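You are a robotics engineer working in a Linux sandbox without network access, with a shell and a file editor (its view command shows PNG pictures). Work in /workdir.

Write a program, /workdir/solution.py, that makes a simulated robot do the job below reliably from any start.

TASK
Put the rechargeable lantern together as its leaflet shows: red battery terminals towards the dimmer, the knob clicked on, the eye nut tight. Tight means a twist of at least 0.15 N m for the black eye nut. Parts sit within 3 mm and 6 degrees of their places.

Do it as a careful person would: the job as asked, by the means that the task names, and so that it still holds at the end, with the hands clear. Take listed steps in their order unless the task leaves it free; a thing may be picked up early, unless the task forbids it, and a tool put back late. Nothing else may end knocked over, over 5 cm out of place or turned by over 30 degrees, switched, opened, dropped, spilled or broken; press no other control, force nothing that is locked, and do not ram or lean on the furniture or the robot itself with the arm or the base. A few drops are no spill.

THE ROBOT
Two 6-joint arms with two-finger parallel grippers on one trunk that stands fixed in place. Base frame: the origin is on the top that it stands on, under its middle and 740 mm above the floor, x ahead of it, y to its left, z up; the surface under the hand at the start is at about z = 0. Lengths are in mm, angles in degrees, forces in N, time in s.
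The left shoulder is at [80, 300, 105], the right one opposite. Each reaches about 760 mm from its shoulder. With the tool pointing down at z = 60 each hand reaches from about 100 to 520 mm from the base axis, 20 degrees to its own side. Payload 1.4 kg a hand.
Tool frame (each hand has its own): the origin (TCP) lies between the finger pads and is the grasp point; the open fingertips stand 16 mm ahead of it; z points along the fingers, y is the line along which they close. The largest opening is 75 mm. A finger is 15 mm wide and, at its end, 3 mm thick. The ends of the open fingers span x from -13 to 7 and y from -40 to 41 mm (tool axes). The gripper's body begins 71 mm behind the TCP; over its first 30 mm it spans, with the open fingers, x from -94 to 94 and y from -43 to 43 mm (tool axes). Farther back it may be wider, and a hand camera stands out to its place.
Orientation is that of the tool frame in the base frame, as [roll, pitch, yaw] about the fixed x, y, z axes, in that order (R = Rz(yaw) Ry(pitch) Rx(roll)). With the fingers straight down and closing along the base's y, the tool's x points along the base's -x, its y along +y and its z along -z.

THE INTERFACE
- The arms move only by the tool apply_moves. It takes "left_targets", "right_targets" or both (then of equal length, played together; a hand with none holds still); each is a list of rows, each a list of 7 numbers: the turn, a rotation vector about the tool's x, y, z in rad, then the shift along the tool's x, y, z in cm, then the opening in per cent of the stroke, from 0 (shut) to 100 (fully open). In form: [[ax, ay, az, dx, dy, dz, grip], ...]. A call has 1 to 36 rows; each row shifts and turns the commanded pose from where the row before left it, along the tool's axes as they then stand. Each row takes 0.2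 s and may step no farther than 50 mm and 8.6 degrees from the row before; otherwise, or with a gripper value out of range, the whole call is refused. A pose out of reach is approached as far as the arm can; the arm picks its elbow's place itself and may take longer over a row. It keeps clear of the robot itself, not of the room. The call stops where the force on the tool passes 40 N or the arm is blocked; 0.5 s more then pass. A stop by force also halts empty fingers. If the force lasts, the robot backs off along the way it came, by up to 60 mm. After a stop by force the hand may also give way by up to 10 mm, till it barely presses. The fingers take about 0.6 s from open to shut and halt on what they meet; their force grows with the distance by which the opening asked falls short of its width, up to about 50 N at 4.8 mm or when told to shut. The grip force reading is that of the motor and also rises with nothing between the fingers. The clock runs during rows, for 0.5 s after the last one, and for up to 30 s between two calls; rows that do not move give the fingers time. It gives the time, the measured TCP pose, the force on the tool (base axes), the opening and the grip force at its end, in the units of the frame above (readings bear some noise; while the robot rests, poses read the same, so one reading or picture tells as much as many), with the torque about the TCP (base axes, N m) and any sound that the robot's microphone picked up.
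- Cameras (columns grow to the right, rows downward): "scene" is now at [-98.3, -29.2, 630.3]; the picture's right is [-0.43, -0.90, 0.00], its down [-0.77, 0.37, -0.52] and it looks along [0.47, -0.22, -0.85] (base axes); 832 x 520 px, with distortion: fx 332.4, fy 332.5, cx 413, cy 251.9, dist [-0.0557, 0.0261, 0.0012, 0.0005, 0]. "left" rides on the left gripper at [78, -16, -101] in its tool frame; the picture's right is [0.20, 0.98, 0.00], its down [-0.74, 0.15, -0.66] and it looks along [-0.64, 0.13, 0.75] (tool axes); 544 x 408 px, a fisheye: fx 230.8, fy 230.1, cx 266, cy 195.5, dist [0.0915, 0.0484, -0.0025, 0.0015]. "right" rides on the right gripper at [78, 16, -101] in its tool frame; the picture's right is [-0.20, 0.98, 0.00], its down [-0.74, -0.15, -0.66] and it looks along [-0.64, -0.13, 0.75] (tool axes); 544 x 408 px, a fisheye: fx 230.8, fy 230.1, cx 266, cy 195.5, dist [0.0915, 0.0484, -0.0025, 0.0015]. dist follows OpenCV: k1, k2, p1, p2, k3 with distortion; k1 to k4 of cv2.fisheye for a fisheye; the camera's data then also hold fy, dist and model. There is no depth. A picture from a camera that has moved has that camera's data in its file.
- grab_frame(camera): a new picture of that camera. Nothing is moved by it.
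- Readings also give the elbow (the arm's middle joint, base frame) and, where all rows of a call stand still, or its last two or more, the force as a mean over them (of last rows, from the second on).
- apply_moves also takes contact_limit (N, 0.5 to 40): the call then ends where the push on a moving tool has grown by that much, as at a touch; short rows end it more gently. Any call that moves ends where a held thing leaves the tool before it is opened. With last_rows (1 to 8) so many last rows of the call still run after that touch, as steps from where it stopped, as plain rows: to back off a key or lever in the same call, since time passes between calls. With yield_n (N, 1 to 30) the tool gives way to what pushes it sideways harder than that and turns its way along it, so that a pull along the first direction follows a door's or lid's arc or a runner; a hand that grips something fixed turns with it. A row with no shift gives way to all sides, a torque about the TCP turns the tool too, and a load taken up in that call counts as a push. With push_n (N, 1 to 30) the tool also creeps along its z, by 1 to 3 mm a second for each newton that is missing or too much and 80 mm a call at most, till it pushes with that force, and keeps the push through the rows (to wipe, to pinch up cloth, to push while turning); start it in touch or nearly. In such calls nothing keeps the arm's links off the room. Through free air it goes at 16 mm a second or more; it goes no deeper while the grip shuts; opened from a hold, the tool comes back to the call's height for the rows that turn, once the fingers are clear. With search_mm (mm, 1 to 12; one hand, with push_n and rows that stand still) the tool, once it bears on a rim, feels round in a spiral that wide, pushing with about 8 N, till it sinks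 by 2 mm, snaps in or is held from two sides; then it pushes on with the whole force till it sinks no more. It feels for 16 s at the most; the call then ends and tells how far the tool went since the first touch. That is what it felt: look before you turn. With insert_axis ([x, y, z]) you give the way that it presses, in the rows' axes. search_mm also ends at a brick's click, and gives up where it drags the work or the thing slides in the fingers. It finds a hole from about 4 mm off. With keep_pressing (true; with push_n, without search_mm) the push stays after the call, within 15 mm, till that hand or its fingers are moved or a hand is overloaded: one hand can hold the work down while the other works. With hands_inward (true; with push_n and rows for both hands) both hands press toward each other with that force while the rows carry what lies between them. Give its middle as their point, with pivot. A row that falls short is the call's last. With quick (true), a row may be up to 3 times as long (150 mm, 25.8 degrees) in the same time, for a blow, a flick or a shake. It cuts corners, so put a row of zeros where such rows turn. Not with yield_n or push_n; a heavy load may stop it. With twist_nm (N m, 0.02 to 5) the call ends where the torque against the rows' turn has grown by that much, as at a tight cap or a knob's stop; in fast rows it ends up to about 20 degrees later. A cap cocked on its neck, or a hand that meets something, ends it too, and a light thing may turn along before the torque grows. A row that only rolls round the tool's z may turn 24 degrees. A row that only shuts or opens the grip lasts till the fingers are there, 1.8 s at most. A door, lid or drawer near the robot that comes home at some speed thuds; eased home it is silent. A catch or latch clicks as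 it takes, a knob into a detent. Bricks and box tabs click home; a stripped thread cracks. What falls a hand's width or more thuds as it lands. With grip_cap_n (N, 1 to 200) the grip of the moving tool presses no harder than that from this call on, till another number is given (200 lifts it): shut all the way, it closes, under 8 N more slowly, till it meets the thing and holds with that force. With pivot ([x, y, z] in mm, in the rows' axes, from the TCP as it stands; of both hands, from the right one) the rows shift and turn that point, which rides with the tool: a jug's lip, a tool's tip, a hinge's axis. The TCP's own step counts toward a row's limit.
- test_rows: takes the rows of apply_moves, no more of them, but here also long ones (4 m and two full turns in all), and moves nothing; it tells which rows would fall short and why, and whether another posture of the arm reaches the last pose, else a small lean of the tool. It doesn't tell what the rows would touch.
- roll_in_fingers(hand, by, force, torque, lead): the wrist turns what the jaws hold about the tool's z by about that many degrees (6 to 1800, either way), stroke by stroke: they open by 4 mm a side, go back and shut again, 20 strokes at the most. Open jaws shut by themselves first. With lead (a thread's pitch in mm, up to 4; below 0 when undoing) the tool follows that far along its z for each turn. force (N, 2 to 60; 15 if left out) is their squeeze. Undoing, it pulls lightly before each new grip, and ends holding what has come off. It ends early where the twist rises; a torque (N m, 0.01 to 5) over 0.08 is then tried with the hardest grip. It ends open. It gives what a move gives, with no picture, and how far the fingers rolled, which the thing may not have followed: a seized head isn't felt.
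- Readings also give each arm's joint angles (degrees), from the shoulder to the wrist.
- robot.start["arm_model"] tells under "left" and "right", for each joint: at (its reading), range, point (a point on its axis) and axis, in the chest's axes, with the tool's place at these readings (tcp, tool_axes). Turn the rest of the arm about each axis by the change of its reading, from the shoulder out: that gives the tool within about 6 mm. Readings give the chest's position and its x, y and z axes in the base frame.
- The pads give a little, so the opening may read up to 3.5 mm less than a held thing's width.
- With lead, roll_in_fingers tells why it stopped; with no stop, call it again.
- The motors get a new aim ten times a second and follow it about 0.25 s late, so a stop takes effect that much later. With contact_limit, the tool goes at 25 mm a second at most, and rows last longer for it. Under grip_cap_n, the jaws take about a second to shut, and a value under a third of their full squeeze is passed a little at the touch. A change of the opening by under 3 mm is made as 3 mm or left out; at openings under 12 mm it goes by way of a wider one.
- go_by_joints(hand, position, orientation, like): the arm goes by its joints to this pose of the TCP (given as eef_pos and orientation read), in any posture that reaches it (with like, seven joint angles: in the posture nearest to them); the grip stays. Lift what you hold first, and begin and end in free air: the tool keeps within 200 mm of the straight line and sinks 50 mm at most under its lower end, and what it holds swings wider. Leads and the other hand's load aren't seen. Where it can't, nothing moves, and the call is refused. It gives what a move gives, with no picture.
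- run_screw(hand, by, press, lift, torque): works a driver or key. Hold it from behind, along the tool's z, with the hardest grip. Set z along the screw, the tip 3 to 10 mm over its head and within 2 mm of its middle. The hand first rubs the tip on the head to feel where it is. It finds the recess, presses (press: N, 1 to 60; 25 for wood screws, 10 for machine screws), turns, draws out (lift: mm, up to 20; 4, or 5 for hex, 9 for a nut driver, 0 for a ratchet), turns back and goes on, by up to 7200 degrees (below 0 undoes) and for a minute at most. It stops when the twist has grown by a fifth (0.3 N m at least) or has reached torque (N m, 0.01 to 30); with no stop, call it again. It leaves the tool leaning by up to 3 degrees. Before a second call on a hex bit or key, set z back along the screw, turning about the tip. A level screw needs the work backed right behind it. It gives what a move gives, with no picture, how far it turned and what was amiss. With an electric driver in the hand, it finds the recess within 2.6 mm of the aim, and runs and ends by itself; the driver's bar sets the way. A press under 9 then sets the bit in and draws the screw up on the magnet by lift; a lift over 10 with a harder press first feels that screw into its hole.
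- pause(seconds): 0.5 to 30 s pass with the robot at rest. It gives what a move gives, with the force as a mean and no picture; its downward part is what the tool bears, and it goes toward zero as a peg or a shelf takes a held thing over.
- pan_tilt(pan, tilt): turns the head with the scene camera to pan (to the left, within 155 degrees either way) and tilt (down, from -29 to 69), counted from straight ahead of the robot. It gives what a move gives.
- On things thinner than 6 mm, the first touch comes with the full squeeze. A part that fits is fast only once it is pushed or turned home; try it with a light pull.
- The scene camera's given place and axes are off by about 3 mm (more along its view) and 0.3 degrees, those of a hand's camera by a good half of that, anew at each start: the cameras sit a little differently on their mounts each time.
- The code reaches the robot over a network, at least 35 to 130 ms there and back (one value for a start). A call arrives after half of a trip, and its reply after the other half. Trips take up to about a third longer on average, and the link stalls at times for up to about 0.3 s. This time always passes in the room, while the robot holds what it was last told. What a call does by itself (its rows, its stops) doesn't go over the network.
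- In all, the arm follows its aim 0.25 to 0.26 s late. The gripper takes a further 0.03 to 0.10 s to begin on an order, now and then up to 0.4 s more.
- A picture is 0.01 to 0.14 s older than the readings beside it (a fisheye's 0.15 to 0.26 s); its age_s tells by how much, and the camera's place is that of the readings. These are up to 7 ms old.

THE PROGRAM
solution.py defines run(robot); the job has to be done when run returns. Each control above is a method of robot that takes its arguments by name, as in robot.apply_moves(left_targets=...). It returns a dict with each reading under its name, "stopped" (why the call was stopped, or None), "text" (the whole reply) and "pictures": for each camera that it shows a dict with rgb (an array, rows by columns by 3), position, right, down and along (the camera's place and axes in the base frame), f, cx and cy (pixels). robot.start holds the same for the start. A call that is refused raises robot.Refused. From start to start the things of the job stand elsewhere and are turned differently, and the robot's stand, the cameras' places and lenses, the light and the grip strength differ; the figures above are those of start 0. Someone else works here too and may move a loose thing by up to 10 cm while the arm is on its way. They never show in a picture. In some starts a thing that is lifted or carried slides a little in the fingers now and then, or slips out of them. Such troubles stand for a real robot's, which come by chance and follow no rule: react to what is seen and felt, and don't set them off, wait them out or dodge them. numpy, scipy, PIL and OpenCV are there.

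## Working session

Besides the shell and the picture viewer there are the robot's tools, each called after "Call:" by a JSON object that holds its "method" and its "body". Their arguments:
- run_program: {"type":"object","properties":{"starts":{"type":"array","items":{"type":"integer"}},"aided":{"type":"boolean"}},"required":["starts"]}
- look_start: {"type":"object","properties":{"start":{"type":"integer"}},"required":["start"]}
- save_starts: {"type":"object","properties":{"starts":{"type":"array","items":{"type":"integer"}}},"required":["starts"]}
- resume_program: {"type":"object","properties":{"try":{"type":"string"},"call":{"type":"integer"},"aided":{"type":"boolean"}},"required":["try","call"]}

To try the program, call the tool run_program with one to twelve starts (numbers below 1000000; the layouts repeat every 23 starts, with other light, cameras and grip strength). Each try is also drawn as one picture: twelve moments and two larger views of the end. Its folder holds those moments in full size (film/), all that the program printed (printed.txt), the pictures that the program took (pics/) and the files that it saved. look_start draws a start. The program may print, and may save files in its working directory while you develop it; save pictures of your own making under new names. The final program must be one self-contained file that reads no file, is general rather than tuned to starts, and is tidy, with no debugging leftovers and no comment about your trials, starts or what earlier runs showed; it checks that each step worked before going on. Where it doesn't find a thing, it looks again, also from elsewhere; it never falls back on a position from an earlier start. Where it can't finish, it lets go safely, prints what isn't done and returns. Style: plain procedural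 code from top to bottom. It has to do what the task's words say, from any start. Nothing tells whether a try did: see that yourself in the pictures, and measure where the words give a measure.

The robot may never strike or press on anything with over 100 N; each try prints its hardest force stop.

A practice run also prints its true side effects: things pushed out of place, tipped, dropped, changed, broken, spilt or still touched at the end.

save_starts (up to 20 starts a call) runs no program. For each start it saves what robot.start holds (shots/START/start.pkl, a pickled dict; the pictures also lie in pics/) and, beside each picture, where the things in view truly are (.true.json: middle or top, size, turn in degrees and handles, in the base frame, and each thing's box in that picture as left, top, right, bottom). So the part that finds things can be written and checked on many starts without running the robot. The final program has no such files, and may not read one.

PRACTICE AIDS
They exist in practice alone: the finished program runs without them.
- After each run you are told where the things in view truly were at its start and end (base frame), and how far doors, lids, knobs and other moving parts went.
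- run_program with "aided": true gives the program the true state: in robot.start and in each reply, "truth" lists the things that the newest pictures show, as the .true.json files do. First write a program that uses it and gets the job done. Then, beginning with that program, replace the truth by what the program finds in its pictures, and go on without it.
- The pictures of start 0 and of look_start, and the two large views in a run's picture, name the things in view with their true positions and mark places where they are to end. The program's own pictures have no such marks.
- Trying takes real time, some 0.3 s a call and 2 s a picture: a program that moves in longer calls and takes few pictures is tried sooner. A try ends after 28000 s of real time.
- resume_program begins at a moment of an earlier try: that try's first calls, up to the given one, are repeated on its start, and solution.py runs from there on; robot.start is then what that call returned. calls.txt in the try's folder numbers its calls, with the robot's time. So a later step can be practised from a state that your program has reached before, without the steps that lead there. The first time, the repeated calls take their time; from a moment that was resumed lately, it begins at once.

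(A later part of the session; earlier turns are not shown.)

```bash
cd /workdir/dev; cat src/85_handle*
```

```text
# ---------------------------------------------------------------- picking and placing

GRIP_FORCE, FULL_GRIP = 35, 200
# Where a part may meet a rim: the height above its seat, and how widely it then feels by shifting and by turning.
RIMS = {"battery": [(10, .5, .55)], "dimmer": [(10, .5, 1)], "deck": [(113, .6, 0), (13, .1, 2)], "knob": [(9, .55, 0)],
        "reflector": [(14, .55, 0)], "column": [(99.5, .55, 0)], "globe": [(10, .55, 0)],
        "hood": [(32, .55, 0), (5, .4, 0)], "nut": [(6, .55, 0)]}
PUSH = {"battery": 21, "dimmer": 13, "knob": 21}  # N that press a part home while it is held
NUDGE = [1, 1, 0, 0, 0, 1.5]  # how far work on the lantern may shift and turn it
THREAD_PITCH, THREAD_USED = 1., 5.
TIGHT = .22  # N m beyond the twist of the running nut


def close_on(hand, name, width):
    set_gap(hand, 0, grip_cap_n=FULL_GRIP if KIND[name] == "battery" else GRIP_FORCE)
    arms[hand]["hold"] = arms[hand]["gap"]
    if abs(arms[hand]["gap"] + 1 - width) > 4:
        raise Trouble(f"the fingers did not close on the {name}")


def lost_hold(hand):
    return arms[hand]["gap"] < .6 * arms[hand]["hold"]


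def pick(hand, name, grip):
    """Picks a part up; returns False, with nothing done, if it is no longer where the grip was planned for."""
    (tool, (_, _, width, yaws, _)), planned, clear = grip, located(name), way_out(name)
    near = nearness(hand, arm_joints(hand, planned @ tool), wide_gap(width), obstacles(name, *parts_on(name)))
    set_gap(hand, wide_gap(width) + np.clip(2 * near - 1, -8, 0))
    travel(hand, arm_joints(hand, raised(planned @ tool, clear)), clear)
    for height in (25, 0):
        shown = look(hand, name) or name in fallen
        moved_by = untwist(inv(planned) @ located(name))
        if not shown or norm(moved_by[:3]) > 12 or norm(moved_by[3:]) > 12:
            return False
        settle(hand, raised(located(name) @ tool, height), 2 if height else 1.1)
    refine(hand_view(hand, picture(hand)), name, 6)
    close_on(hand, name, width)
    # The fingers centre what they close on and square it with their faces.
    astray = untwist(shift(*-PAD) @ held_pose(hand, name) @ tool @ shift(*PAD))
    held = shift(*PAD) @ twist(astray * [1, 0, 1, 0, 1, yaws is None]) @ shift(*-PAD) @ inv(tool)
    assume(name, hand, inv(located(hand)) @ true_tool(hand) @ held, [.9, .9, .7, .6, .6, .8])
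    lift(hand, clear)
    check_hold(hand, name)
    return True


def check_hold(hand, name):
    """Measures how a part lies in the fingers, where it may have slid or turned; returns the picture's view."""
    if lost_hold(hand):
        raise Trouble(f"the {name} slipped out of the fingers")
    view = hand_view(hand, picture(hand))
    doubt(name, [.2, .2, .3, .3, .3, .3])
    before, pose, pad = covariance.copy(), located(name), true_tool(hand) @ shift(*PAD)
    slides = [pad @ shift(x, 0, z) @ turn(Y, lean) @ inv(pad) @ pose
              for x, z, lean in grid([0, -4, 4], [0, 5, -3], [0, -5, 5]) if not x * lean]
    spins = [pose @ turn(Z, degrees) for degrees in (-12, -6, 6, 12) if KIND[name] in ("dimmer", "deck")]
    swings = [pad @ shift(z=z) @ turn(Y, lean) @ inv(pad) @ pose for z, lean in grid([0, 8], range(-40, 41, 10))]
    best, chosen = .4, (before, None)
    for guesses, slide, lean, cost in (([pose], 0, 0, 0), (slides + spins, 4, 3, .15), (swings, 6, 20, .3)):
        if best < .9 - cost:
            steps = twist(1e-3 * np.diag([.75 * slide, slide / 40, slide, slide / 8, lean, slide / 8]))
            play_room = untwist(inv(pose) @ pad @ steps @ inv(pad) @ pose) / 1e-3
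            covariance[np.ix_(SLOTS[name], SLOTS[name])] += play_room.T @ play_room + np.diag([0, 0, 0, 0, 0, slide ** 2])
            for guess in guesses:
                result = fit(view, name, inv(view["pose"]) @ guess, 6 if slide else 4)
                if merit(result) - cost > best:
                    best, chosen = merit(result) - cost, (covariance.copy(), result)
    covariance[:] = chosen[0]
    if chosen[1]:
        accept(view, chosen[1])
    return view


def shown_share(hand, tool, points):
    """How many of these points the hand's camera would see past the fingers and their load."""
    camera = tool @ inv(true_tool(hand)) @ located(hand) @ arms[hand]["mount"]
    shapes = [posed(inv(camera) @ tool, hand_shape(arms[hand]["gap"]))]
    shapes += [posed(inv(camera) @ tool @ held_pose(hand, name), PLAIN[KIND[name]]) for name in parts_on(hand)]
    local = moved(inv(camera), points)
    directions = local / norm(local, axis=1, keepdims=True)
    return np.mean((cast(join(*shapes)[0], directions)[0] < 0) & (directions[:, Z] > .6) & (abs(directions[:, Y]) < .62))


def seat_tool(hand, name, degrees):
    """The tool's pose that puts a held part in its seat, turned by so much."""
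    place = located("base") @ SEAT[name]
    if name == "knob":
        place = located("deck") @ inv(SEAT["deck"]) @ SEAT[name]
    if name == "deck":
        place = place @ turn(Z, np.degrees(things["dimmer"]["pose"][X, 3] / -SEAT["dimmer"][Y, 3]))
    return place @ turn(Z, degrees) @ inv(held_pose(hand, name))


def lookout(hand, name, above, tried):
    """A posture near a pose of the tool, if it can be with the load over the rod's top, from which the base shows."""
    rim = moved(turn(Z, np.arange(0, 360, 20)), np.array([[RADIUS["base"], 0, 22.]]))[:, 0]
    marks = moved(located("base"), np.r_[rim, grid([0], [0], range(70, 160, 15))])
    higher = max(0, ROD_TOP + 5 - SEAT[name][Z, 3] - LEAD_IN[name])
    steps = grid([0, -50, 50, -100, 100], [0, -50, 50, -100, 100], np.unique([0, higher]))
    tools = shift(*steps.T) @ above
    joints = arm_joints(hand, tools)
    near = clearance(hand, joints, arms[hand]["gap"], obstacles(), load_balls(name, held_pose(hand, name)))[0]
    rating = np.array([min(shown_share(hand, tool, marks), .75) for tool in tools]) - norm(steps - [0, 0, higher], axis=1) / 1000
    for earlier in tried:
        rating -= .4 * ramp(abs(joints - earlier).max(1), 15, 0)
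    rating[1:] -= 9 * ((joint_room(joints - offsets(hand)) < 2) | (near < min(8, near[0])))[1:]
    return joints[rating.argmax()]


def approach_seat(hand, name):
    """Carries a part to above its seat, looking at the base on the way; returns the turn that suits the arm best."""
    tried = []
    for _ in range(4):
        base, turns = located("base"), np.array(SYMMETRY[KIND[name]])
        ratings = rate_seating(hand, name, base, turn(Z, turns) @ inv(held_pose(hand, name)), arms[hand]["gap"], 2.5)
        if not np.isfinite(ratings.max()):
            raise Trouble(f"the {name} cannot be seated as it is held")
        degrees = turns[ratings.argmax()] + NUT_STROKE / 2 * (name == "nut")
        tried.append(lookout(hand, name, shift(z=LEAD_IN[name]) @ seat_tool(hand, name, degrees), tried))
        travel(hand, tried[-1])
        check_hold(hand, name)
        if look(hand, "base") and things["base"]["turn known"] and norm(untwist(inv(base) @ located("base"))) < 10:
            above = shift(z=LEAD_IN[name]) @ seat_tool(hand, name, degrees)
            travel(hand, arm_joints(hand, above), LEAD_IN[name] - LET_GO[name])
            return degrees
    raise Trouble("the base does not show")


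def height_over(hand, tool):
    return true_tool(hand)[Z, 3] - tool[Z, 3]


def sink(hand, tool, height, step=8, slack=2.4):
    """Lowers the hand to a height over a pose in short steps; returns whether nothing held it up."""
    aim = height_over(hand, tool)
    while aim > height:
        aim = max(height, aim - step)
        glide(hand, shift(z=aim) @ tool, 4, free=False)
        if height_over(hand, tool) > aim + slack:
            return False
    return True


def feel_in(hand, name, tool, rim, sideways, swing):
    """Taps on a rim, ever wider round, until the part goes past it; returns the pose that it went in on, or None."""
    for _ in range(12):
        if sink(hand, tool, rim + 4, slack=5):
            break
    centre, touches, level, drift = held_pose(hand, name), [], rim, np.zeros(2)
    for tap in range(25):
        step = tap ** .5 * np.array([sideways * np.cos(2.4 * tap), sideways * np.sin(2.4 * tap), 0, 0, 0, swing * np.sin(1.9 * tap)])
        wanted = tool @ centre @ twist(step) @ inv(centre)
        trial = shift(*-drift) @ wanted
        if len(reachable(hand, arm_joints(hand, shift(z=[level + 4, level - 10]) @ trial))) < 2:
            continue
        if tap:
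            glide(hand, shift(z=level + 4) @ trial, 6, free=False)
        glide(hand, shift(z=level - 6) @ trial, 4, free=False)
        if height_over(hand, tool) < level - 1.5:
            glide(hand, shift(z=level - 10) @ trial, 4, free=False)
            if height_over(hand, tool) < max(rim, level - 1) - min(5, rim / 2):
                return trial
        touches.append(height_over(hand, tool))
        level = np.median(touches)
        if tap > 3 and level > rim + 4.5:
            break
        drift = (drift + .35 * ((true_tool(hand) - wanted) @ centre)[:2, 3]).clip(-2, 2)
    return None


def rub(hand, radius):
    """Circles with a light push, so that a part that hangs on an edge drops in."""
    angle = np.linspace(0, 4 * np.pi, 25)
    out = radius * np.sin(angle / 4)
    press_along(hand, arm_joints(hand, shift(out * np.cos(angle), out * np.sin(angle)) @ true_tool(hand)), 4)


def clicked():
    return "snap" in link["heard"]


def press_home(hand, most):
    """Presses down ever harder, up to so many newtons or until something clicks."""
    start = true_tool(hand)
    for newtons in range(5, most + 1, 4):
        if not clicked():
            press_along(hand, arm_joints(hand, shift(z=[min(0, height_over(hand, start))] * 2) @ start), newtons)
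    relax(hand)


def line_up(hand, name, degrees):
    """Holds a part just over the first rim on its way; returns the tool's pose at the seat."""
    foot, rim = held_pose(hand, name)[:3, 3], RIMS[KIND[name]][0][0]
    settle(hand, shift(z=rim + 6) @ seat_tool(hand, name, degrees), 2, foot)
    refine(check_hold(hand, name), "base")
    tool = seat_tool(hand, name, degrees)
    settle(hand, shift(z=rim + 4) @ tool, .8, foot)
    return tool


def push_in(hand, name, tool):
    """Takes a part past its rims and presses it home; returns whether it got past them."""
    link["heard"] = ""
    for rim in RIMS[KIND[name]]:
        tool = feel_in(hand, name, tool, *rim)
        if tool is None:
            return False
    if LET_GO[name]:
        for _ in range(3):
            if height_over(hand, tool) < LET_GO[name] - 1:
                glide(hand, shift(z=LET_GO[name]) @ tool, free=False)
        return True
    for _ in range(12):
        if sink(hand, tool, -2.5, slack=4) or height_over(hand, tool) < 5:
            break
        rub(hand, 1.5)
    if KIND[name] in PUSH:
        press_home(hand, PUSH[KIND[name]])
    elif height_over(hand, tool) > 1.5:
        rub(hand, 1.5)
    relax(hand)
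    return True


def seat(hand, name):
    """Lowers a held part into its seat; returns the pose that it has there on the base."""
    degrees = approach_seat(hand, name)
    if name == "nut":
        sink(hand, line_up(hand, name, degrees), 3, 2.5)
        rub(hand, 2.5)
        turn_nut(hand, inv(held_pose(hand, name)), [])
        return shift(z=THREAD_USED) @ SEAT[name]
    for _ in range(3):
        if push_in(hand, name, line_up(hand, name, degrees)):
            refine(check_hold(hand, name), "base")
            error = untwist(inv(located("base") @ SEAT[name] @ turn(Z, degrees)) @ located(name))
            if clicked() or error[Z] < LET_GO[name] + 4 + RADIUS[name] / 20 and norm(error[3:5]) < 12:
                return SEAT[name] @ turn(Z, degrees)
        lift(hand, max(0, RIMS[KIND[name]][0][0] + 6 + SEAT[name][Z, 3] - located(name)[Z, 3]), free=False)
        doubt("base", NUDGE)
    arms[hand]["barred"].append(true_joints(hand))
    raise Trouble(f"the {name} does not go into its seat")


def press_knob():
    """Presses on the knob's top with the shut fingertips."""
    poses, _, rating = grips_of("knob")
    knob = shift(z=HEIGHT["knob"] - GRIPS["knob"][0][0]) @ located("knob")
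    ratings = {hand: rating - abs(TILTS)[:, None] + rate_path(hand, knob @ poses, (0, 15, 30), 0, obstacles("knob")) for hand in HANDS}
    hand, tool = handiest("knob", ratings)
    tips = moved(tool, np.array([(PAD[X], 0, 16)]))[0]
    tool = located("knob") @ shift(-tips[X], -tips[Y], HEIGHT["knob"] - GRIPS["knob"][0][0]) @ tool
    set_gap(hand, 0, grip_cap_n=GRIP_FORCE)
    travel(hand, arm_joints(hand, shift(z=30) @ tool), 30)
    settle(hand, shift(z=10) @ tool, 1)
    sink(hand, tool, -1, 3)
    press_home(hand, 33)
    lift(hand, 30)
    if not clicked():
        print("The knob was pressed home, but no click was heard.")


def handiest(name, ratings):
    """Gets the hand ready that is rated best for a part on the lantern; returns it and its tool's pose."""
    hand = max(HANDS, key=lambda hand: ratings[hand].max() - 12 * (not arms[hand]["calibrated"]))
    rating, (tool, _) = best_grip(name, ratings[hand])
    if not np.isfinite(rating):
        raise Trouble(f"no hand can reach the {name}")
    park(other_hand(hand))
    examine(hand, "base")
    return hand, tool


def turn_nut(hand, grip, strokes, push=9):
    """One stroke clockwise, pressing so that the lantern stays; returns its twists and their rise over a free stroke's."""
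    start, twists = true_tool(hand), []
    centre = shift(*(start @ inv(grip))[:3, 3])
    running = np.median(strokes[:10], 0) if len(strokes) > 2 else np.full(NUT_STROKE // 15, .15)
    for first in range(0, NUT_STROKE, 15):
        press_along(hand, arm_joints(hand, centre @ turn(Z, -np.linspace(first, first + 15, 4)) @ inv(centre) @ start), push)
        twists.append(link["reply"][hand + "_torque"][Z])
        rise = np.array(twists) - running[:len(twists)]
        if rise[-1] > TIGHT or rise[-2:].sum() > TIGHT * 1.2:
            break
    return twists, rise[-1]


def tighten():
    """Screws the nut down until a fresh grip meets the full twist at once."""
    poses, (width,), rating = grips_of("nut")
    hand, grip = handiest("nut", {hand: rating + rate_seating(hand, "nut", located("base"), poses, width, 1) for hand in HANDS})
    grip = turn(Z, heading(located("base")) + NUT_STROKE / 2) @ shift(z=2) @ grip
    set_gap(hand, width + 10)
    travel(hand, arm_joints(hand, shift(*located("nut")[:3, 3] + [0, 0, LEAD_IN["nut"]]) @ grip), LEAD_IN["nut"])
    strokes, force, push = [], GRIP_FORCE, 9
    for _ in range(36):
        refine(hand_view(hand, picture(hand)), "base")
        settle(hand, shift(*located("nut")[:3, 3]) @ grip, 1)
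        set_gap(hand, 0, grip_cap_n=force)
        if abs(arms[hand]["gap"] + 1 - width) > 4:
            raise Trouble("the fingers did not close on the nut")
        twists, rise = turn_nut(hand, grip, strokes, push)
        if len(twists) == NUT_STROKE // 15:
            strokes.append(twists)
        elif rise < TIGHT:
            force, push = FULL_GRIP, min(push + 4, 21)
        relax(hand)
        set_gap(hand, width + 10)
        height = max(0, things["nut"]["pose"][Z, 3] - SEAT["nut"][Z, 3] - THREAD_PITCH * len(twists) * 15 / 360) * (len(twists) > 1)
        assume("nut", "base", shift(z=height) @ SEAT["nut"], [.2, .2, .3, .2, .2, .1])
        if len(twists) == 1:
            return lift(hand, 35)
        doubt("base", NUDGE)
        back = turn(Z, heading(true_tool(hand) @ inv(grip)) * (1 - eased(16)))
        follow(hand, arm_joints(hand, shift(*located("nut")[:3, 3]) @ back @ grip))
    raise Trouble("the nut does not come tight")


def let_go(hand):
    """Opens the fingers a little, but does not leave them wedged against what is round them."""
    relax(hand)
    gap = arms[hand]["gap"] + 6.5
    set_gap(hand, gap)
    if arms[hand]["gap"] < min(gap, 75) - 2.5:
        set_gap(hand, arms[hand]["gap"] - .5)


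def put_down(hand, name, goal):
    travel(hand, arm_joints(hand, shift(z=55) @ goal @ inv(held_pose(hand, name))), 55)
    check_hold(hand, name)
    tool = goal @ inv(held_pose(hand, name))
    settle(hand, shift(z=6) @ tool, 1.5)
    sink(hand, tool, -2)
    let_go(hand)
    assume_on_table(name, goal, 2, 2)
    if goal[Z, Z] < .999:
        fallen.add(name)
    lift(hand, 55)


def back_off(hand):
    """Lifts the hand until it and its load are clear of all things, or as clear as they get."""
    load = [load_balls(name, held_pose(hand, name)) for name in parts_on(hand)]
    path = reachable(hand, arm_joints(hand, shift(z=np.arange(0, 165, 5.)) @ true_tool(hand)))
    if len(path):
        space = np.minimum(*clearance(hand, path, arms[hand]["gap"], obstacles(), *load))
        with contextlib.suppress(Trouble):
            lift(hand, 5 * space.clip(max=12).argmax())
```

```bash
cd /workdir/dev; cat src/90_run*; cat src/80_look*
```

```text
# ---------------------------------------------------------------- the job

relays = []  # the parts that were set down on the way to their seats
redone = []  # the parts that were taken off their seats again


def nearest_hand(name):
    return min(HANDS, key=lambda hand: reach_error(hand, located(name)[:3, 3], 0) - 150 * arms[hand]["calibrated"])


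def loose_parts():
    return [name for name in list(PARTS)[1:] if name not in parts_on("base")]


def locate(name):
    """Makes sure of a part's pose with a hand's camera, searching the table anew if it is not where it was."""
    for searches in range(5):
        if searches or name not in things:
            survey(loose_parts() + ["base"] * (not parts_on("base")))
        if name in fallen and name not in things:
            assume_on_table(name, located("base") @ SEAT[name], 30, 1)
        if name in things:
            hand = nearest_hand(name)
            park(other_hand(hand))
            if name not in fallen and examine(hand, name):
                return
            if name != "base" and things[name]["seen by"]:
                fallen.add(name)
            if name in fallen and search(hand, name) and (name in fallen or things[name]["on"] or examine(hand, name)):
                return
            mistakes.append((KIND[name], located(name)))
        if searches and name != "base":
            fallen.add(name)
    raise Stuck(f"the {name} does not show")


def take(name, plan):
    """Picks a part up as planned; returns False if the plan has to be made anew."""
    hand, grip, _ = plan
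    park(other_hand(hand))
    if arms[hand]["calibrated"]:
        return pick(hand, name, grip)
    if name in fallen or not examine(hand, name):
        calibrate(hand)
    return False


def place_base():
    """Moves the base to where all its seats are in easy reach; returns whether it stands there."""
    locate("base")
    plan = plan_base() if relays.count("base") < 3 and "column" not in parts_on("base") else None
    if plan and take("base", plan):
        put_down(plan[0], "base", plan[2])
        relays.append("base")
    return plan is None


def mount(hand, name):
    """Seats a held part, lets go and checks that it sits."""
    pose = seat(hand, name)
    let_go(hand)
    assume(name, "base", pose, SEATED_SPREAD)
    doubt("base", NUDGE)
    lift(hand, LEAD_IN[name] - LET_GO[name])
    visit(hand, middle(name), [], -15)
    if not (look(hand, name) or redone.count(name) < 2 and search(hand, name)):
        print(f"The {name} went down into its seat, but does not show there plainly.")
    if name not in parts_on("base"):
        redone.append(name)
        raise Trouble(f"the {name} does not sit right")


def place_part(name):
    """Makes the next move with a part; returns whether it is now in its seat and fast."""
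    if not things["base"]["turn known"]:
        locate("base")
    if name not in parts_on("base"):
        if best_seating(name) < EASY / 2 and not place_base():
            return False
        locate(name)
    if name not in parts_on("base"):
        hand, _, goal = plan = plan_righting(name) if name in fallen else plan_part(name, 10 + 14 * relays.count(name))
        if not take(name, plan):
            return False
        if goal is not None:
            put_down(hand, name, plan_rest(hand, name) if name in fallen else goal)
            relays.append(name)
            return False
        mount(hand, name)
    if name == "knob" and not clicked():
        press_knob()
    if name == "nut":
        tighten()
    return True


def recover():
    """After a mishap: lifts the hands clear, and sets down what they still hold."""
    for hand in HANDS:
        relax(hand)
        for name in parts_on(hand):
            if lost_hold(hand):
                plumb = grid(*located(name)[:2, 3:], range(0, 170, 5))
                things.pop(name)
                assume_on_table(name, shift(*plumb[np.argmax(distance(plumb, obstacles()) > 0)]), 30, 1)
                fallen.update({name} - {"base"})
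        if not parts_on(hand) and not arms[hand]["opening"]:
            let_go(hand)
        back_off(hand)
        for name in parts_on(hand):
            put_down(hand, name, plan_rest(hand, name))


def persist(step, *arguments):
    """Repeats a step until it says that it is done, recovering from its mishaps."""
    for hand in HANDS:
        arms[hand]["barred"].clear()
    shaken = False
    for _ in range(18):
        try:
            if shaken:
                recover()
            shaken = False
            if step(*arguments):
                return
        except Trouble as trouble:
            print(f"Trying again: {trouble}.")
            shaken = True
    raise Stuck("there were too many mishaps")


def withdraw():
    """Leaves the hands empty and clear, as well as that can be done."""
    for _ in range(3):
        try:
            recover()
            break
        except Trouble as trouble:
            print(f"While letting go: {trouble}.")
    for hand in HANDS:
        park(hand)


def run(robot):
    connect(robot)
    to_do = list(PARTS)[1:]
    try:
        found = [find for view in sweep((-50, 0, 50)) for find in candidates(view, PARTS)]
        choose_parts(found, list(PARTS))
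        survey(list(PARTS), found)
        persist(place_base)
        while to_do:
            persist(place_part, to_do[0])
            to_do.pop(0)
        print("The lantern is together.")
    except (Trouble, Stuck) as trouble:
        print(f"Stopped, as {trouble}. Not done: {', '.join(to_do)}.")
    withdraw()
# ---------------------------------------------------------------- looking

def sweep(pans):
    views = []
    for pan in pans:
        call("pan_tilt", pan=pan, tilt=56)
        views.append(scene_view(picture("scene")))
    find_room(views)
    return views


def park(hand, swing=PARKED[0], lean=PARKED[1]):
    """Folds an arm up high, swung about that far inward from straight ahead."""
    postures = grid(np.arange(-140, 31, 10.), [-50, -35, -15, 10, 25], [50, 70, 90], [80], [90], [0])
    postures = postures[joint_room(postures) > 4]
    near, low = clearance(hand, postures, 75, obstacles())
    out = norm(tool_pose(hand, postures)[:, :2, 3] - shoulder(hand)[:2], axis=1)
    rating = 2 * np.minimum(near, 50) + np.minimum(low, 210) - .2 * out - abs(postures[:, :2] - [swing, lean]) @ [1, 3]
    for posture in postures[np.argsort(-rating)[:4]]:
        if abs(posture - true_joints(hand)).max() < 6:
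            return
        try:
            return travel(hand, posture)
        except Trouble:
            continue


def survey(names, found=()):
    """Finds parts with the head camera, with the arms held now this way and now that; returns those that never show."""
    views, found = [], list(found)
    for attempt, (swing, lean) in enumerate([(-120, 10), (-10, 25), (-70, -50), (20, -35)]):
        for hand in HANDS:
            park(hand, swing, lean)
        views = views[-3:] + sweep((-50, 0, 50) if attempt < 2 else (-85, -30, 25, 80))
        found += [find for view in views[3 * (attempt > 0):] for find in candidates(view, names)]
        missing = choose_parts(found, names)
        if not missing:
            break
    find_clutter(views)
    return missing


def look_round(view, name):
    """Fits what a picture shows besides the named part."""
    for part in sorted(parts_on(None), key=lambda part: -RADIUS[part]):
        if part not in (name, things[name]["on"], *fallen) and in_view(view, part):
            (refine if part == "base" and name in fallen else sight)(view, part)
    for part in parts_on("base"):
        if part != name and in_view(view, part) and not carried_with("base"):
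            refine(view, part)


def look(hand, name):
    """Takes a picture and fits the named part and others near by; returns whether that one showed."""
    view, body = hand_view(hand, picture(hand)), things[name]["on"] or name
    if name in fallen:
        shown = refine(view, name, 7)
    else:
        shown = sight(view, body) or body == "base" and refine(view, body, 6) or sight(view, body, far=True)
    if name != body:
        shown = sits(view, name)
        if shown:
            refine(view, name, 5)
    look_round(view, name)
    return shown


def visit(hand, target, visited, slant=0):
    """Takes the hand's camera to a new side of a place."""
    for posture in viewpoints(hand, target, visited, slant)[:3]:
        try:
            travel(hand, posture)
            break
        except Trouble:
            continue
    visited.append(true_joints(hand))


def examine(hand, name):
    """Looks at a part from above: from several sides if the arm is new or the part's turn is not plain."""
    visited, sightings = [], 0
    needed = 1 if arms[hand]["calibrated"] else 5
    while len(visited) < needed + 3:
        visit(hand, middle(name), visited)
        sightings += look(hand, name)
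        if sightings >= needed and (things[name]["turn known"] or len(SYMMETRY[KIND[name]]) > 2):
            arms[hand]["calibrated"] = True
            return True
    return False


def calibrate(hand):
    """Calibrates an arm on a large part in easy reach."""
    if not arms[hand]["calibrated"]:
        examine(hand, min(set(parts_on(None)) - fallen, key=lambda part: reach_error(hand, middle(part), 320) - RADIUS[part]))


def support(hand, views, name, guess):
    """Takes up a guess at where a part is; returns how well its edges and colours then fit these views."""
    assume(name, *guess)
    colours = agreement(views, strewn(name, 1000), located(name)[None], middle(name))[0]
    anew = (hand_view(hand, view) for view in views)
    return min(colours, .05 + colours / 5) + np.mean([merit(fit(view, name, inv(view["pose"]) @ located(name), 5)) for view in anew])


def best_guess(hand, name):
    """Looks round where a part was, three slanted views at a time; returns the last ones and its lie, if it shows."""
    proud = 2.5 * (name in ("knob", "nut"))
    seated = "base", shift(z=proud) @ SEAT[name], SEATED_SPREAD + proud * np.eye(6)[Z]
    aims, visited, views = [middle(name)], [], []
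    for last in (False, False, True):
        for _ in range(3):
            visit(hand, aims[-1], visited, -25)
            views.append(hand_view(hand, picture(hand)))
            look_round(views[-1], name)
            weigh_pixels(views[-1], name)
        places = likely_places(views, name, aims[0])
        guesses = [seated] + [(None, lie_of(views[-3:], name, place), [2, 2, 2, 4, 4, 4]) for place in places]
        scores = [support(hand, views[-3:], name, guess) + .12 * (guess is seated) for guess in guesses]
        guess = guesses[np.argmax(scores)] if max(scores) > .62 else None
        assume(name, *(guess or guesses[1]))
        aims.append(middle(name) if guess else max(places, key=lambda place: norm(place - aims, axis=1).min() > 40))
        if last or guess and norm(aims[-1] - aims[-2]) < 60:
            return views[-3:], guess


def search(hand, name):
    """Finds out how a part lies that may have fallen: in its seat, upright on the table or askew; returns whether it showed."""
    before = things[name]["on"], things[name]["pose"], SEATED_SPREAD
    fallen.add(name)
    assume(name, None, located(name), SEATED_SPREAD)
    calibrate(hand)
    views, guess = best_guess(hand, name)
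    assume(name, *(guess or before))
    if guess:
        for view in views:
            refine(hand_view(hand, view), name, 5)
        things[name].update({"seen by": {hand}, "turn known": name in parts_on("base")})
    pose = located(name)
    standing = guess and on_table(name, pose) and pose[Z, Z] > .99
    if standing:
        assume_on_table(name, shift(*pose[:2, 3]) @ turn(Z, heading(pose)), 2, 5)
    if standing or things[name]["on"]:
        fallen.remove(name)
    return bool(guess)
```

```bash
cd /workdir/dev; cp -r src src_031; cat src/40_estimate.py
```

```text
# ---------------------------------------------------------------- where the parts and the hands truly are

# One Kalman filter holds each part's pose error and each arm's errors: six steady joint offsets,
# six that change with the posture, the camera's place on the hand, and the arm's footing.
SLOTS = {hand: np.arange(21) + 21 * index for index, hand in enumerate(HANDS)}
SLOTS.update({name: np.arange(6) + 42 + 6 * index for index, name in enumerate(PARTS)})
UNKNOWNS = 42 + 6 * len(PARTS)
OFFSET_SPREAD = np.array([.8, .8, 1, 2.5, 2, 3])
POSTURE_SPREAD, FOOTING_SPREAD = .2, 2.
CAMERA_SPREAD = np.repeat([1.8, .25], 3)
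MID_POSTURE = np.array([0., 4, 99, 78, 90, 0])
SEATED_SPREAD = np.array([.6, .6, 1, .5, .5, 2])
BACKLASH = np.array([.15, .04, .02, .04, .02, .04])  # degrees by which a link trails its motor's reading

covariance = np.zeros((UNKNOWNS, UNKNOWNS))
things = {}  # per part: what it is on (a hand, the base, or None for the table), its pose on that, if its turn is known


def located(name, change=np.zeros(UNKNOWNS)):
    """The pose of a part, or of a hand as its camera has it, with the unknowns changed by so much."""
    own = change[..., SLOTS[name]]
    if name in HANDS:
        errors = arms[name]["errors"] + own
        tool = tool_pose(name, arms[name]["joints"] + errors[..., :6] + errors[..., 6:12])
        return shift(own[..., 18], own[..., 19]) @ tool @ twist(errors[..., 12:18])
    pose, parent = things[name]["pose"] @ twist(own), things[name]["on"]
    return located(parent, change) @ pose if parent else pose


def offsets(hand):
    return arms[hand]["errors"][:6] + arms[hand]["errors"][6:12]


def true_joints(hand):
    return arms[hand]["joints"] + offsets(hand)


def true_tool(hand):
    return tool_pose(hand, true_joints(hand))


def read_joints(hand, tool):
    return arm_joints(hand, shift(*footing(hand)) @ tool)


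def note_joints(hand, tool):
    """Takes a new reading, which the links trail; the offsets that depend on the posture fade as the arm travels."""
    read, slots = read_joints(hand, tool), SLOTS[hand][6:12]
    joints = np.clip(arms[hand]["trail"], read - BACKLASH, read + BACKLASH)
    kept = np.exp(-max(0, abs(joints - arms[hand]["joints"]).max() - .1) / 60)
    arms[hand].update(joints=joints, trail=joints)
    arms[hand]["errors"][6:12] *= kept
    covariance[slots] *= kept
    covariance[:, slots] *= kept
    covariance[slots, slots] += POSTURE_SPREAD ** 2 * (1 - kept ** 2)


def doubt(name, spread):
    covariance[SLOTS[name], SLOTS[name]] += np.square(spread)


def doubt_offsets(hand):
    """Doubts an arm's joint offsets, and its footing with them: in mid posture the tool is about where it is read."""
    slope = (tool_pose(hand, MID_POSTURE + 1e-3 * np.eye(6)) - tool_pose(hand, MID_POSTURE))[:, :3, 3] / 1e-3
    ways = OFFSET_SPREAD[:, None] * np.c_[np.eye(6), np.zeros((6, 12)), slope * [-1, -1, 0]]
    covariance[np.ix_(SLOTS[hand], SLOTS[hand])] += ways.T @ ways


def assume(name, parent, pose, spread):
    """Starts a part's estimate anew."""
    things[name] = {"turn known": False, "seen by": (), **things.get(name, {}), "on": parent, "pose": pose}
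    covariance[SLOTS[name]] = covariance[:, SLOTS[name]] = 0
    doubt(name, spread)


def assume_on_table(name, pose, spread, turn_spread):
    up = abs(pose[Z, :3])
    assume(name, None, pose, np.r_[spread * (1 - up) + .1, turn_spread * up + .1])


def respin(name, degrees):
    """Turns a part's estimate about its own axis, and takes that turn as roughly known."""
    slots, spin = SLOTS[name], np.kron(np.eye(2), turn(Z, -degrees)[:3, :3])
    spin[5] = 0
    covariance[slots] = spin @ covariance[slots]
    covariance[:, slots] = covariance[:, slots] @ spin.T
    doubt(name, [0, 0, 0, 0, 0, 6])
    things[name].update({"pose": things[name]["pose"] @ turn(Z, degrees), "turn known": True})


def parts_on(parent):
    return [name for name, thing in things.items() if thing["on"] == parent]


def carried_with(name):
    """The parts that count as one body with the base, once the deck hides its inside."""
    return [part for part in parts_on(name) if KIND[part] != "battery"] if "deck" in parts_on(name) else []


def shape_of(name):
    """The shape to fit, with its seams."""
    def own(part):
        detailed = KIND[part] in DETAILED and things[part]["turn known"] and not carried_with(part)
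        return (DETAILED if detailed else PLAIN)[KIND[part]]

    shapes = [own(name)] + [(*posed(things[part]["pose"], own(part)), own(part)[2]) for part in carried_with(name)]
    firsts = np.cumsum([0] + [len(shape[0]) for shape in shapes])
    return *join(*shapes), np.concatenate([shape[2] + [first, 0, first] for shape, first in zip(shapes, firsts)])


def whole_shape(name):
    return join(PLAIN[KIND[name]], *[posed(things[part]["pose"], PLAIN[KIND[part]]) for part in parts_on(name)])


def middle(name):
    return moved(located(name), np.array([[0, 0, min(HEIGHT[name], 60) / 2]]))[0]


def camera_pose(picture):
    return np.r_[np.c_[picture["right"], picture["down"], picture["along"], picture["position"]], [[0, 0, 0, 1]]]


def hand_view(hand, picture):
    """A hand camera's picture with its colour classes, and where neither fingers nor load hide the scene."""
    arm = arms[hand]
    arm["trail"] = picture.get("joints", arm["joints"])
    note_joints(hand, camera_pose(picture) @ inv(arm["mount"]))
    view = {**picture, **colour_classes(hand, picture["rgb"])}
    view.update(camera=hand, joints=arm["joints"], pose=located(hand) @ arm["mount"])
    view["hand"] = posed(inv(view["pose"]) @ true_tool(hand), hand_shape(arm["gap"]))
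    load = [posed(inv(view["pose"]) @ located(name), whole_shape(name)) for name in parts_on(hand)]
    view["clear"] = cv2.blur(np.float32(render(view, join(view["hand"], *load)[0])[0] < 0), (5, 5))
    return view


def neighbours(view, name):
    """The shapes, in the camera's frame, that may hide a part or show behind it."""
    def cone(part):
        centre = moved(inv(view["pose"]) @ located(part), np.array([[0, 0, HEIGHT[part] / 2]]))[0]
        return centre / norm(centre), np.arcsin(min(1, np.hypot(RADIUS[part], HEIGHT[part] / 2) / norm(centre)))

    axis, width = cone(name)
    others = [part for part in things if part not in [name, *carried_with(name)]]
    near = [part for part in others if np.arccos(min(1, cone(part)[0] @ axis)) < width + cone(part)[1]]
    return [view["hand"]] + [posed(inv(view["pose"]) @ located(part), PLAIN[KIND[part]]) for part in near]


def expected(view, name, change):
    """A part's pose in the camera's frame, how that follows the unknowns, and its covariance."""
    changes = change + np.r_[np.zeros((1, UNKNOWNS)), 1e-3 * np.eye(UNKNOWNS)]
    local = inv(located(view["camera"], changes) @ arms[view["camera"]]["mount"]) @ located(name, changes)
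    slope = untwist(inv(local[0]) @ local[1:]).T / 1e-3
    ray = inv(local[0])[:3, 3]
    size = max(RADIUS[name], HEIGHT[name] / 2)
    shape_error = block_diag(np.eye(3) * (.1 + norm(ray) / 1500) ** 2 + np.outer(ray, ray) * (.15 / size) ** 2,
                             np.eye(3) * (.1 + 12 / size) ** 2)
    return local[0], slope, slope @ covariance @ slope.T + shape_error


def robust_step(rows, off, sure, reach, prior, ahead, step):
    """The change that best closes the gaps to the edges found, heeding those less that disagree; and what it then knows."""
    for width in np.geomspace(reach, max(.5, reach / 3), 6):
        weight = sure / (1 + ((off - rows @ step) / width) ** 2) ** 2 / max(.6, width / 2) ** 2
        knowledge = rows.T @ (rows * weight[:, None]) + prior
        step = np.linalg.solve(knowledge, rows.T @ (off * weight) - prior @ ahead)
    return step, knowledge


def align_camera(hand, picture):
    """Measures how a camera sits on its hand by the outline of the open fingers."""
    def seen(errors, along):
        edge = np.array([np.interp(along, range(len(FINGER_OUTLINE)), column) for column in FINGER_OUTLINE.T]).T
        points = np.concatenate([(edge + [0, arms[hand]["gap"] / 2, 0]) * [1, side, 1] for side in (1, -1)])
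        return pixels(view, moved(inv(twist(errors) @ arms[hand]["mount"]), points))

    view, errors = {**picture, **colour_classes(hand, picture["rgb"])}, np.zeros(6)
    along = grid(range(len(FINGER_OUTLINE) - 1), np.arange(.1, 1, .1)).sum(1)
    sides = np.tile([[PAINT["steel"]], [PAINT["table"]]], 2 * len(along))
    for reach in (9, 6, 4, 2.5, 1.5):
        uv = seen(errors, along)
        tangent = (seen(errors, along + 1e-3) - uv) * np.repeat([1, -1], len(along))[:, None]
        outward = tangent[:, ::-1] * [-1, 1] / norm(tangent, axis=1, keepdims=True)
        off, sure = find_edges(view, uv, outward, sides, reach)
        rows = ((seen(errors + 1e-3 * np.eye(6), along) - uv) * outward).sum(2).T / 1e-3
        step, knowledge = robust_step(rows, off, sure, reach, np.diag(CAMERA_SPREAD ** -2), errors, np.zeros(6))
        errors = errors + step
    if np.mean((abs(off - rows @ step) < .7) & (sure > .25)) > .65:
        slots = SLOTS[hand][12:18]
        arms[hand]["errors"][12:18] = errors
        covariance[np.ix_(slots, slots)] = inv(knowledge) + np.diag([.4, .4, .4, .05, .05, .05]) ** 2


def fit(view, name, guess, reach):
    """Draws a part's edges onto the picture's, from a guess in the camera's frame; None if too few show."""
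    shape, others = shape_of(name), neighbours(view, name)
    local, change, bias = guess, np.zeros(UNKNOWNS), 0
    nudges = twist(1e-3 * np.eye(6))
    for reach in np.geomspace(reach, 1.5, 3 + int(reach / 2.5)):
        pose, slope, spread = expected(view, name, change)
        ahead = slope @ change + untwist(inv(pose) @ local)
        points, outward, sides, rim = outline(view, shape, local, others)
        if len(points) < 12:
            return None
        uv = pixels(view, moved(local, points))
        off, sure = find_edges(view, uv, outward, sides, reach)
        rows = np.c_[((pixels(view, moved(local @ nudges, points)) - uv) * outward).sum(2).T / 1e-3, rim]
        prior = block_diag(inv(spread), 1 / .25 ** 2)
        step, knowledge = robust_step(rows, off, sure, reach, prior, np.r_[ahead, 0], np.r_[np.zeros(6), bias])
        local, bias, ahead = local @ twist(step[:6]), step[6], ahead + step[:6]
        gain = covariance @ slope.T @ inv(spread)
        change = gain @ ahead
    plain = COLOUR[sides[0]] != COLOUR[sides[1]]
    agrees = (abs(off - rows @ step) < 1.2) & (sure > .25)
    return {"local": local, "change": change, "learnt": gain @ (spread - inv(knowledge)[:6, :6]) @ gain.T,
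            "surprise": ahead @ inv(spread) @ ahead, "quality": (agrees & plain).sum() / (plain.sum() + 6)}


def merit(result):
    return result["quality"] - result["surprise"] / 150 if result else 0


def accept(view, result):
    covariance[:] -= (result["learnt"] + result["learnt"].T) / 2
    for hand in HANDS:
        arms[hand]["errors"] += result["change"][SLOTS[hand]]
    for name, thing in things.items():
        thing["pose"] = thing["pose"] @ twist(result["change"][SLOTS[name]])
    view["pose"] = located(view["camera"]) @ arms[view["camera"]]["mount"]


def marked_turn(view, name, local):
    """By how much the base or the deck must turn for its marks to lie where they show; None if another turn may fit too."""
    turns, score, hidden = np.arange(-180, 180, 1.5), 0, 0
    if inv(local)[Z, 3] < (.55 if name == "deck" or parts_on(name) else .76) * norm(local[:3, 3]):
        return None
    for part in carried_with(name) or [name] + parts_on(name):
        pose = local @ turn(Z, turns) @ inv(located(name)) @ located(part)
        for colour, *place in MARKS.get(KIND[part], ()):
            uv = pixels(view, moved(pose, place + grid([-2, 0, 2], [-2, 0, 2], [0])))
            score = score + (sample(view[colour], uv) * sample(view["clear"], uv)).mean(1) ** .5
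            hidden = np.maximum(hidden, 1 - sample(view["clear"], uv).mean(1))
    best = score.argmax()
    rival = (score + .6 * hidden)[abs((turns - turns[best] + 180) % 360 - 180) > 30].max()
    return turns[best] if score[best] > max(.9, rival + .2) else None


def taken_places(name):
    return [(located(part)[:3, 3], .8 * RADIUS[part]) for part in parts_on(None) if part != name and things[part]["seen by"]]


def sight(view, name, far=False):
    """Finds a part on the table in a hand's picture, near its expected place or far round it."""
    local, _, spread = expected(view, name, np.zeros(UNKNOWNS))
    reach = 130 if far else 4 + 3 * np.sqrt(np.trace(spread[:3, :3]))
    boxy, turns = name in BOXY, (0,)
    if boxy:
        turns = np.arange(0, 360, 20) if far or not things[name]["turn known"] else (-8, 0, 8)
    step = max(1.5, min(RADIUS[name] / 5, reach / 3), reach / 28)
    score, pose = match(view, whole_shape(name), MAIN_COLOUR[name], located(name), reach, step, turns, taken_places(name))
    if score < .3:
        return False
    guess, before = inv(view["pose"]) @ pose, (dict(things[name]), covariance.copy())
    pixel_reach = np.clip(3 + np.radians(np.sqrt(np.trace(spread[3:, 3:]))) * HEIGHT[name] * view["f"] / norm(local[:3, 3]), 4, 16)
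    # A part may have been moved since another camera saw it, so no single one settles the arm's bearings.
    if view["camera"] not in things[name]["seen by"]:
        doubt(name, norm((pose - located(name))[:3, 3]) * np.array([1, 1, 0, 0, 0, 0]))
    if boxy and not things[name]["turn known"]:
        respin(name, heading(inv(located(name)) @ pose))
    result = None if far else fit(view, name, guess, pixel_reach)
    # What surprises has been moved; where that does not explain it either, the arm is not where it was thought to be.
    if far or result and result["surprise"] > 30:
        things[name]["turn known"] &= boxy or bool(norm((pose - located(name))[:3, 3]) < 8)
        assume_on_table(name, pose, 15, 10)
        result = fit(view, name, guess, pixel_reach)
    if result and result["surprise"] > 30 and result["quality"] > .8:
        doubt_offsets(view["camera"])
        result = fit(view, name, guess, pixel_reach)
    if result and name in DETAILS and not (parts_on(name) and things[name]["turn known"]):
        degrees = marked_turn(view, name, result["local"])
        if degrees is not None and (abs(degrees) > 10 or not things[name]["turn known"]):
            respin(name, degrees)
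            result = fit(view, name, result["local"] @ turn(Z, degrees), 3)
    if not result or result["quality"] < .5 or result["surprise"] > 40:
        things[name], covariance[:] = before
        return False
    accept(view, result)
    things[name]["seen by"] = {view["camera"], *things[name]["seen by"]}
    room["clutter"] = [piece for piece in room["clutter"] if distance(middle(name), [piece]) > 0]
    return True


def refine(view, name, reach=4):
    """Fits a part that is held or already in place, from where it is expected."""
    result = fit(view, name, inv(view["pose"]) @ located(name), reach)
    if not result or result["quality"] < .45 or result["surprise"] > 30:
        return False
    accept(view, result)
    return True


def sits(view, name):
    """Whether a part on the base shows within the allowed play of its place."""
    before = covariance.copy()
    doubt(name, [1.5, 1.5, 2, 2.5, 2.5, 2.5])
    result = fit(view, name, inv(view["pose"]) @ located(name), 6)
    covariance[:] = before
    if merit(result) < (.72 if name in BOXY else .45):
        return False
    error = result["change"][SLOTS[name]]
    return norm(error[:3]) < 3 and norm(error[3:5]) < 6


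def in_view(view, name):
    centre = moved(inv(view["pose"]), middle(name)[None])
    return norm(centre) < 360 and centre[0, Z] > .55 * norm(centre) and sample(view["clear"], pixels(view, centre))[0] > .5
```

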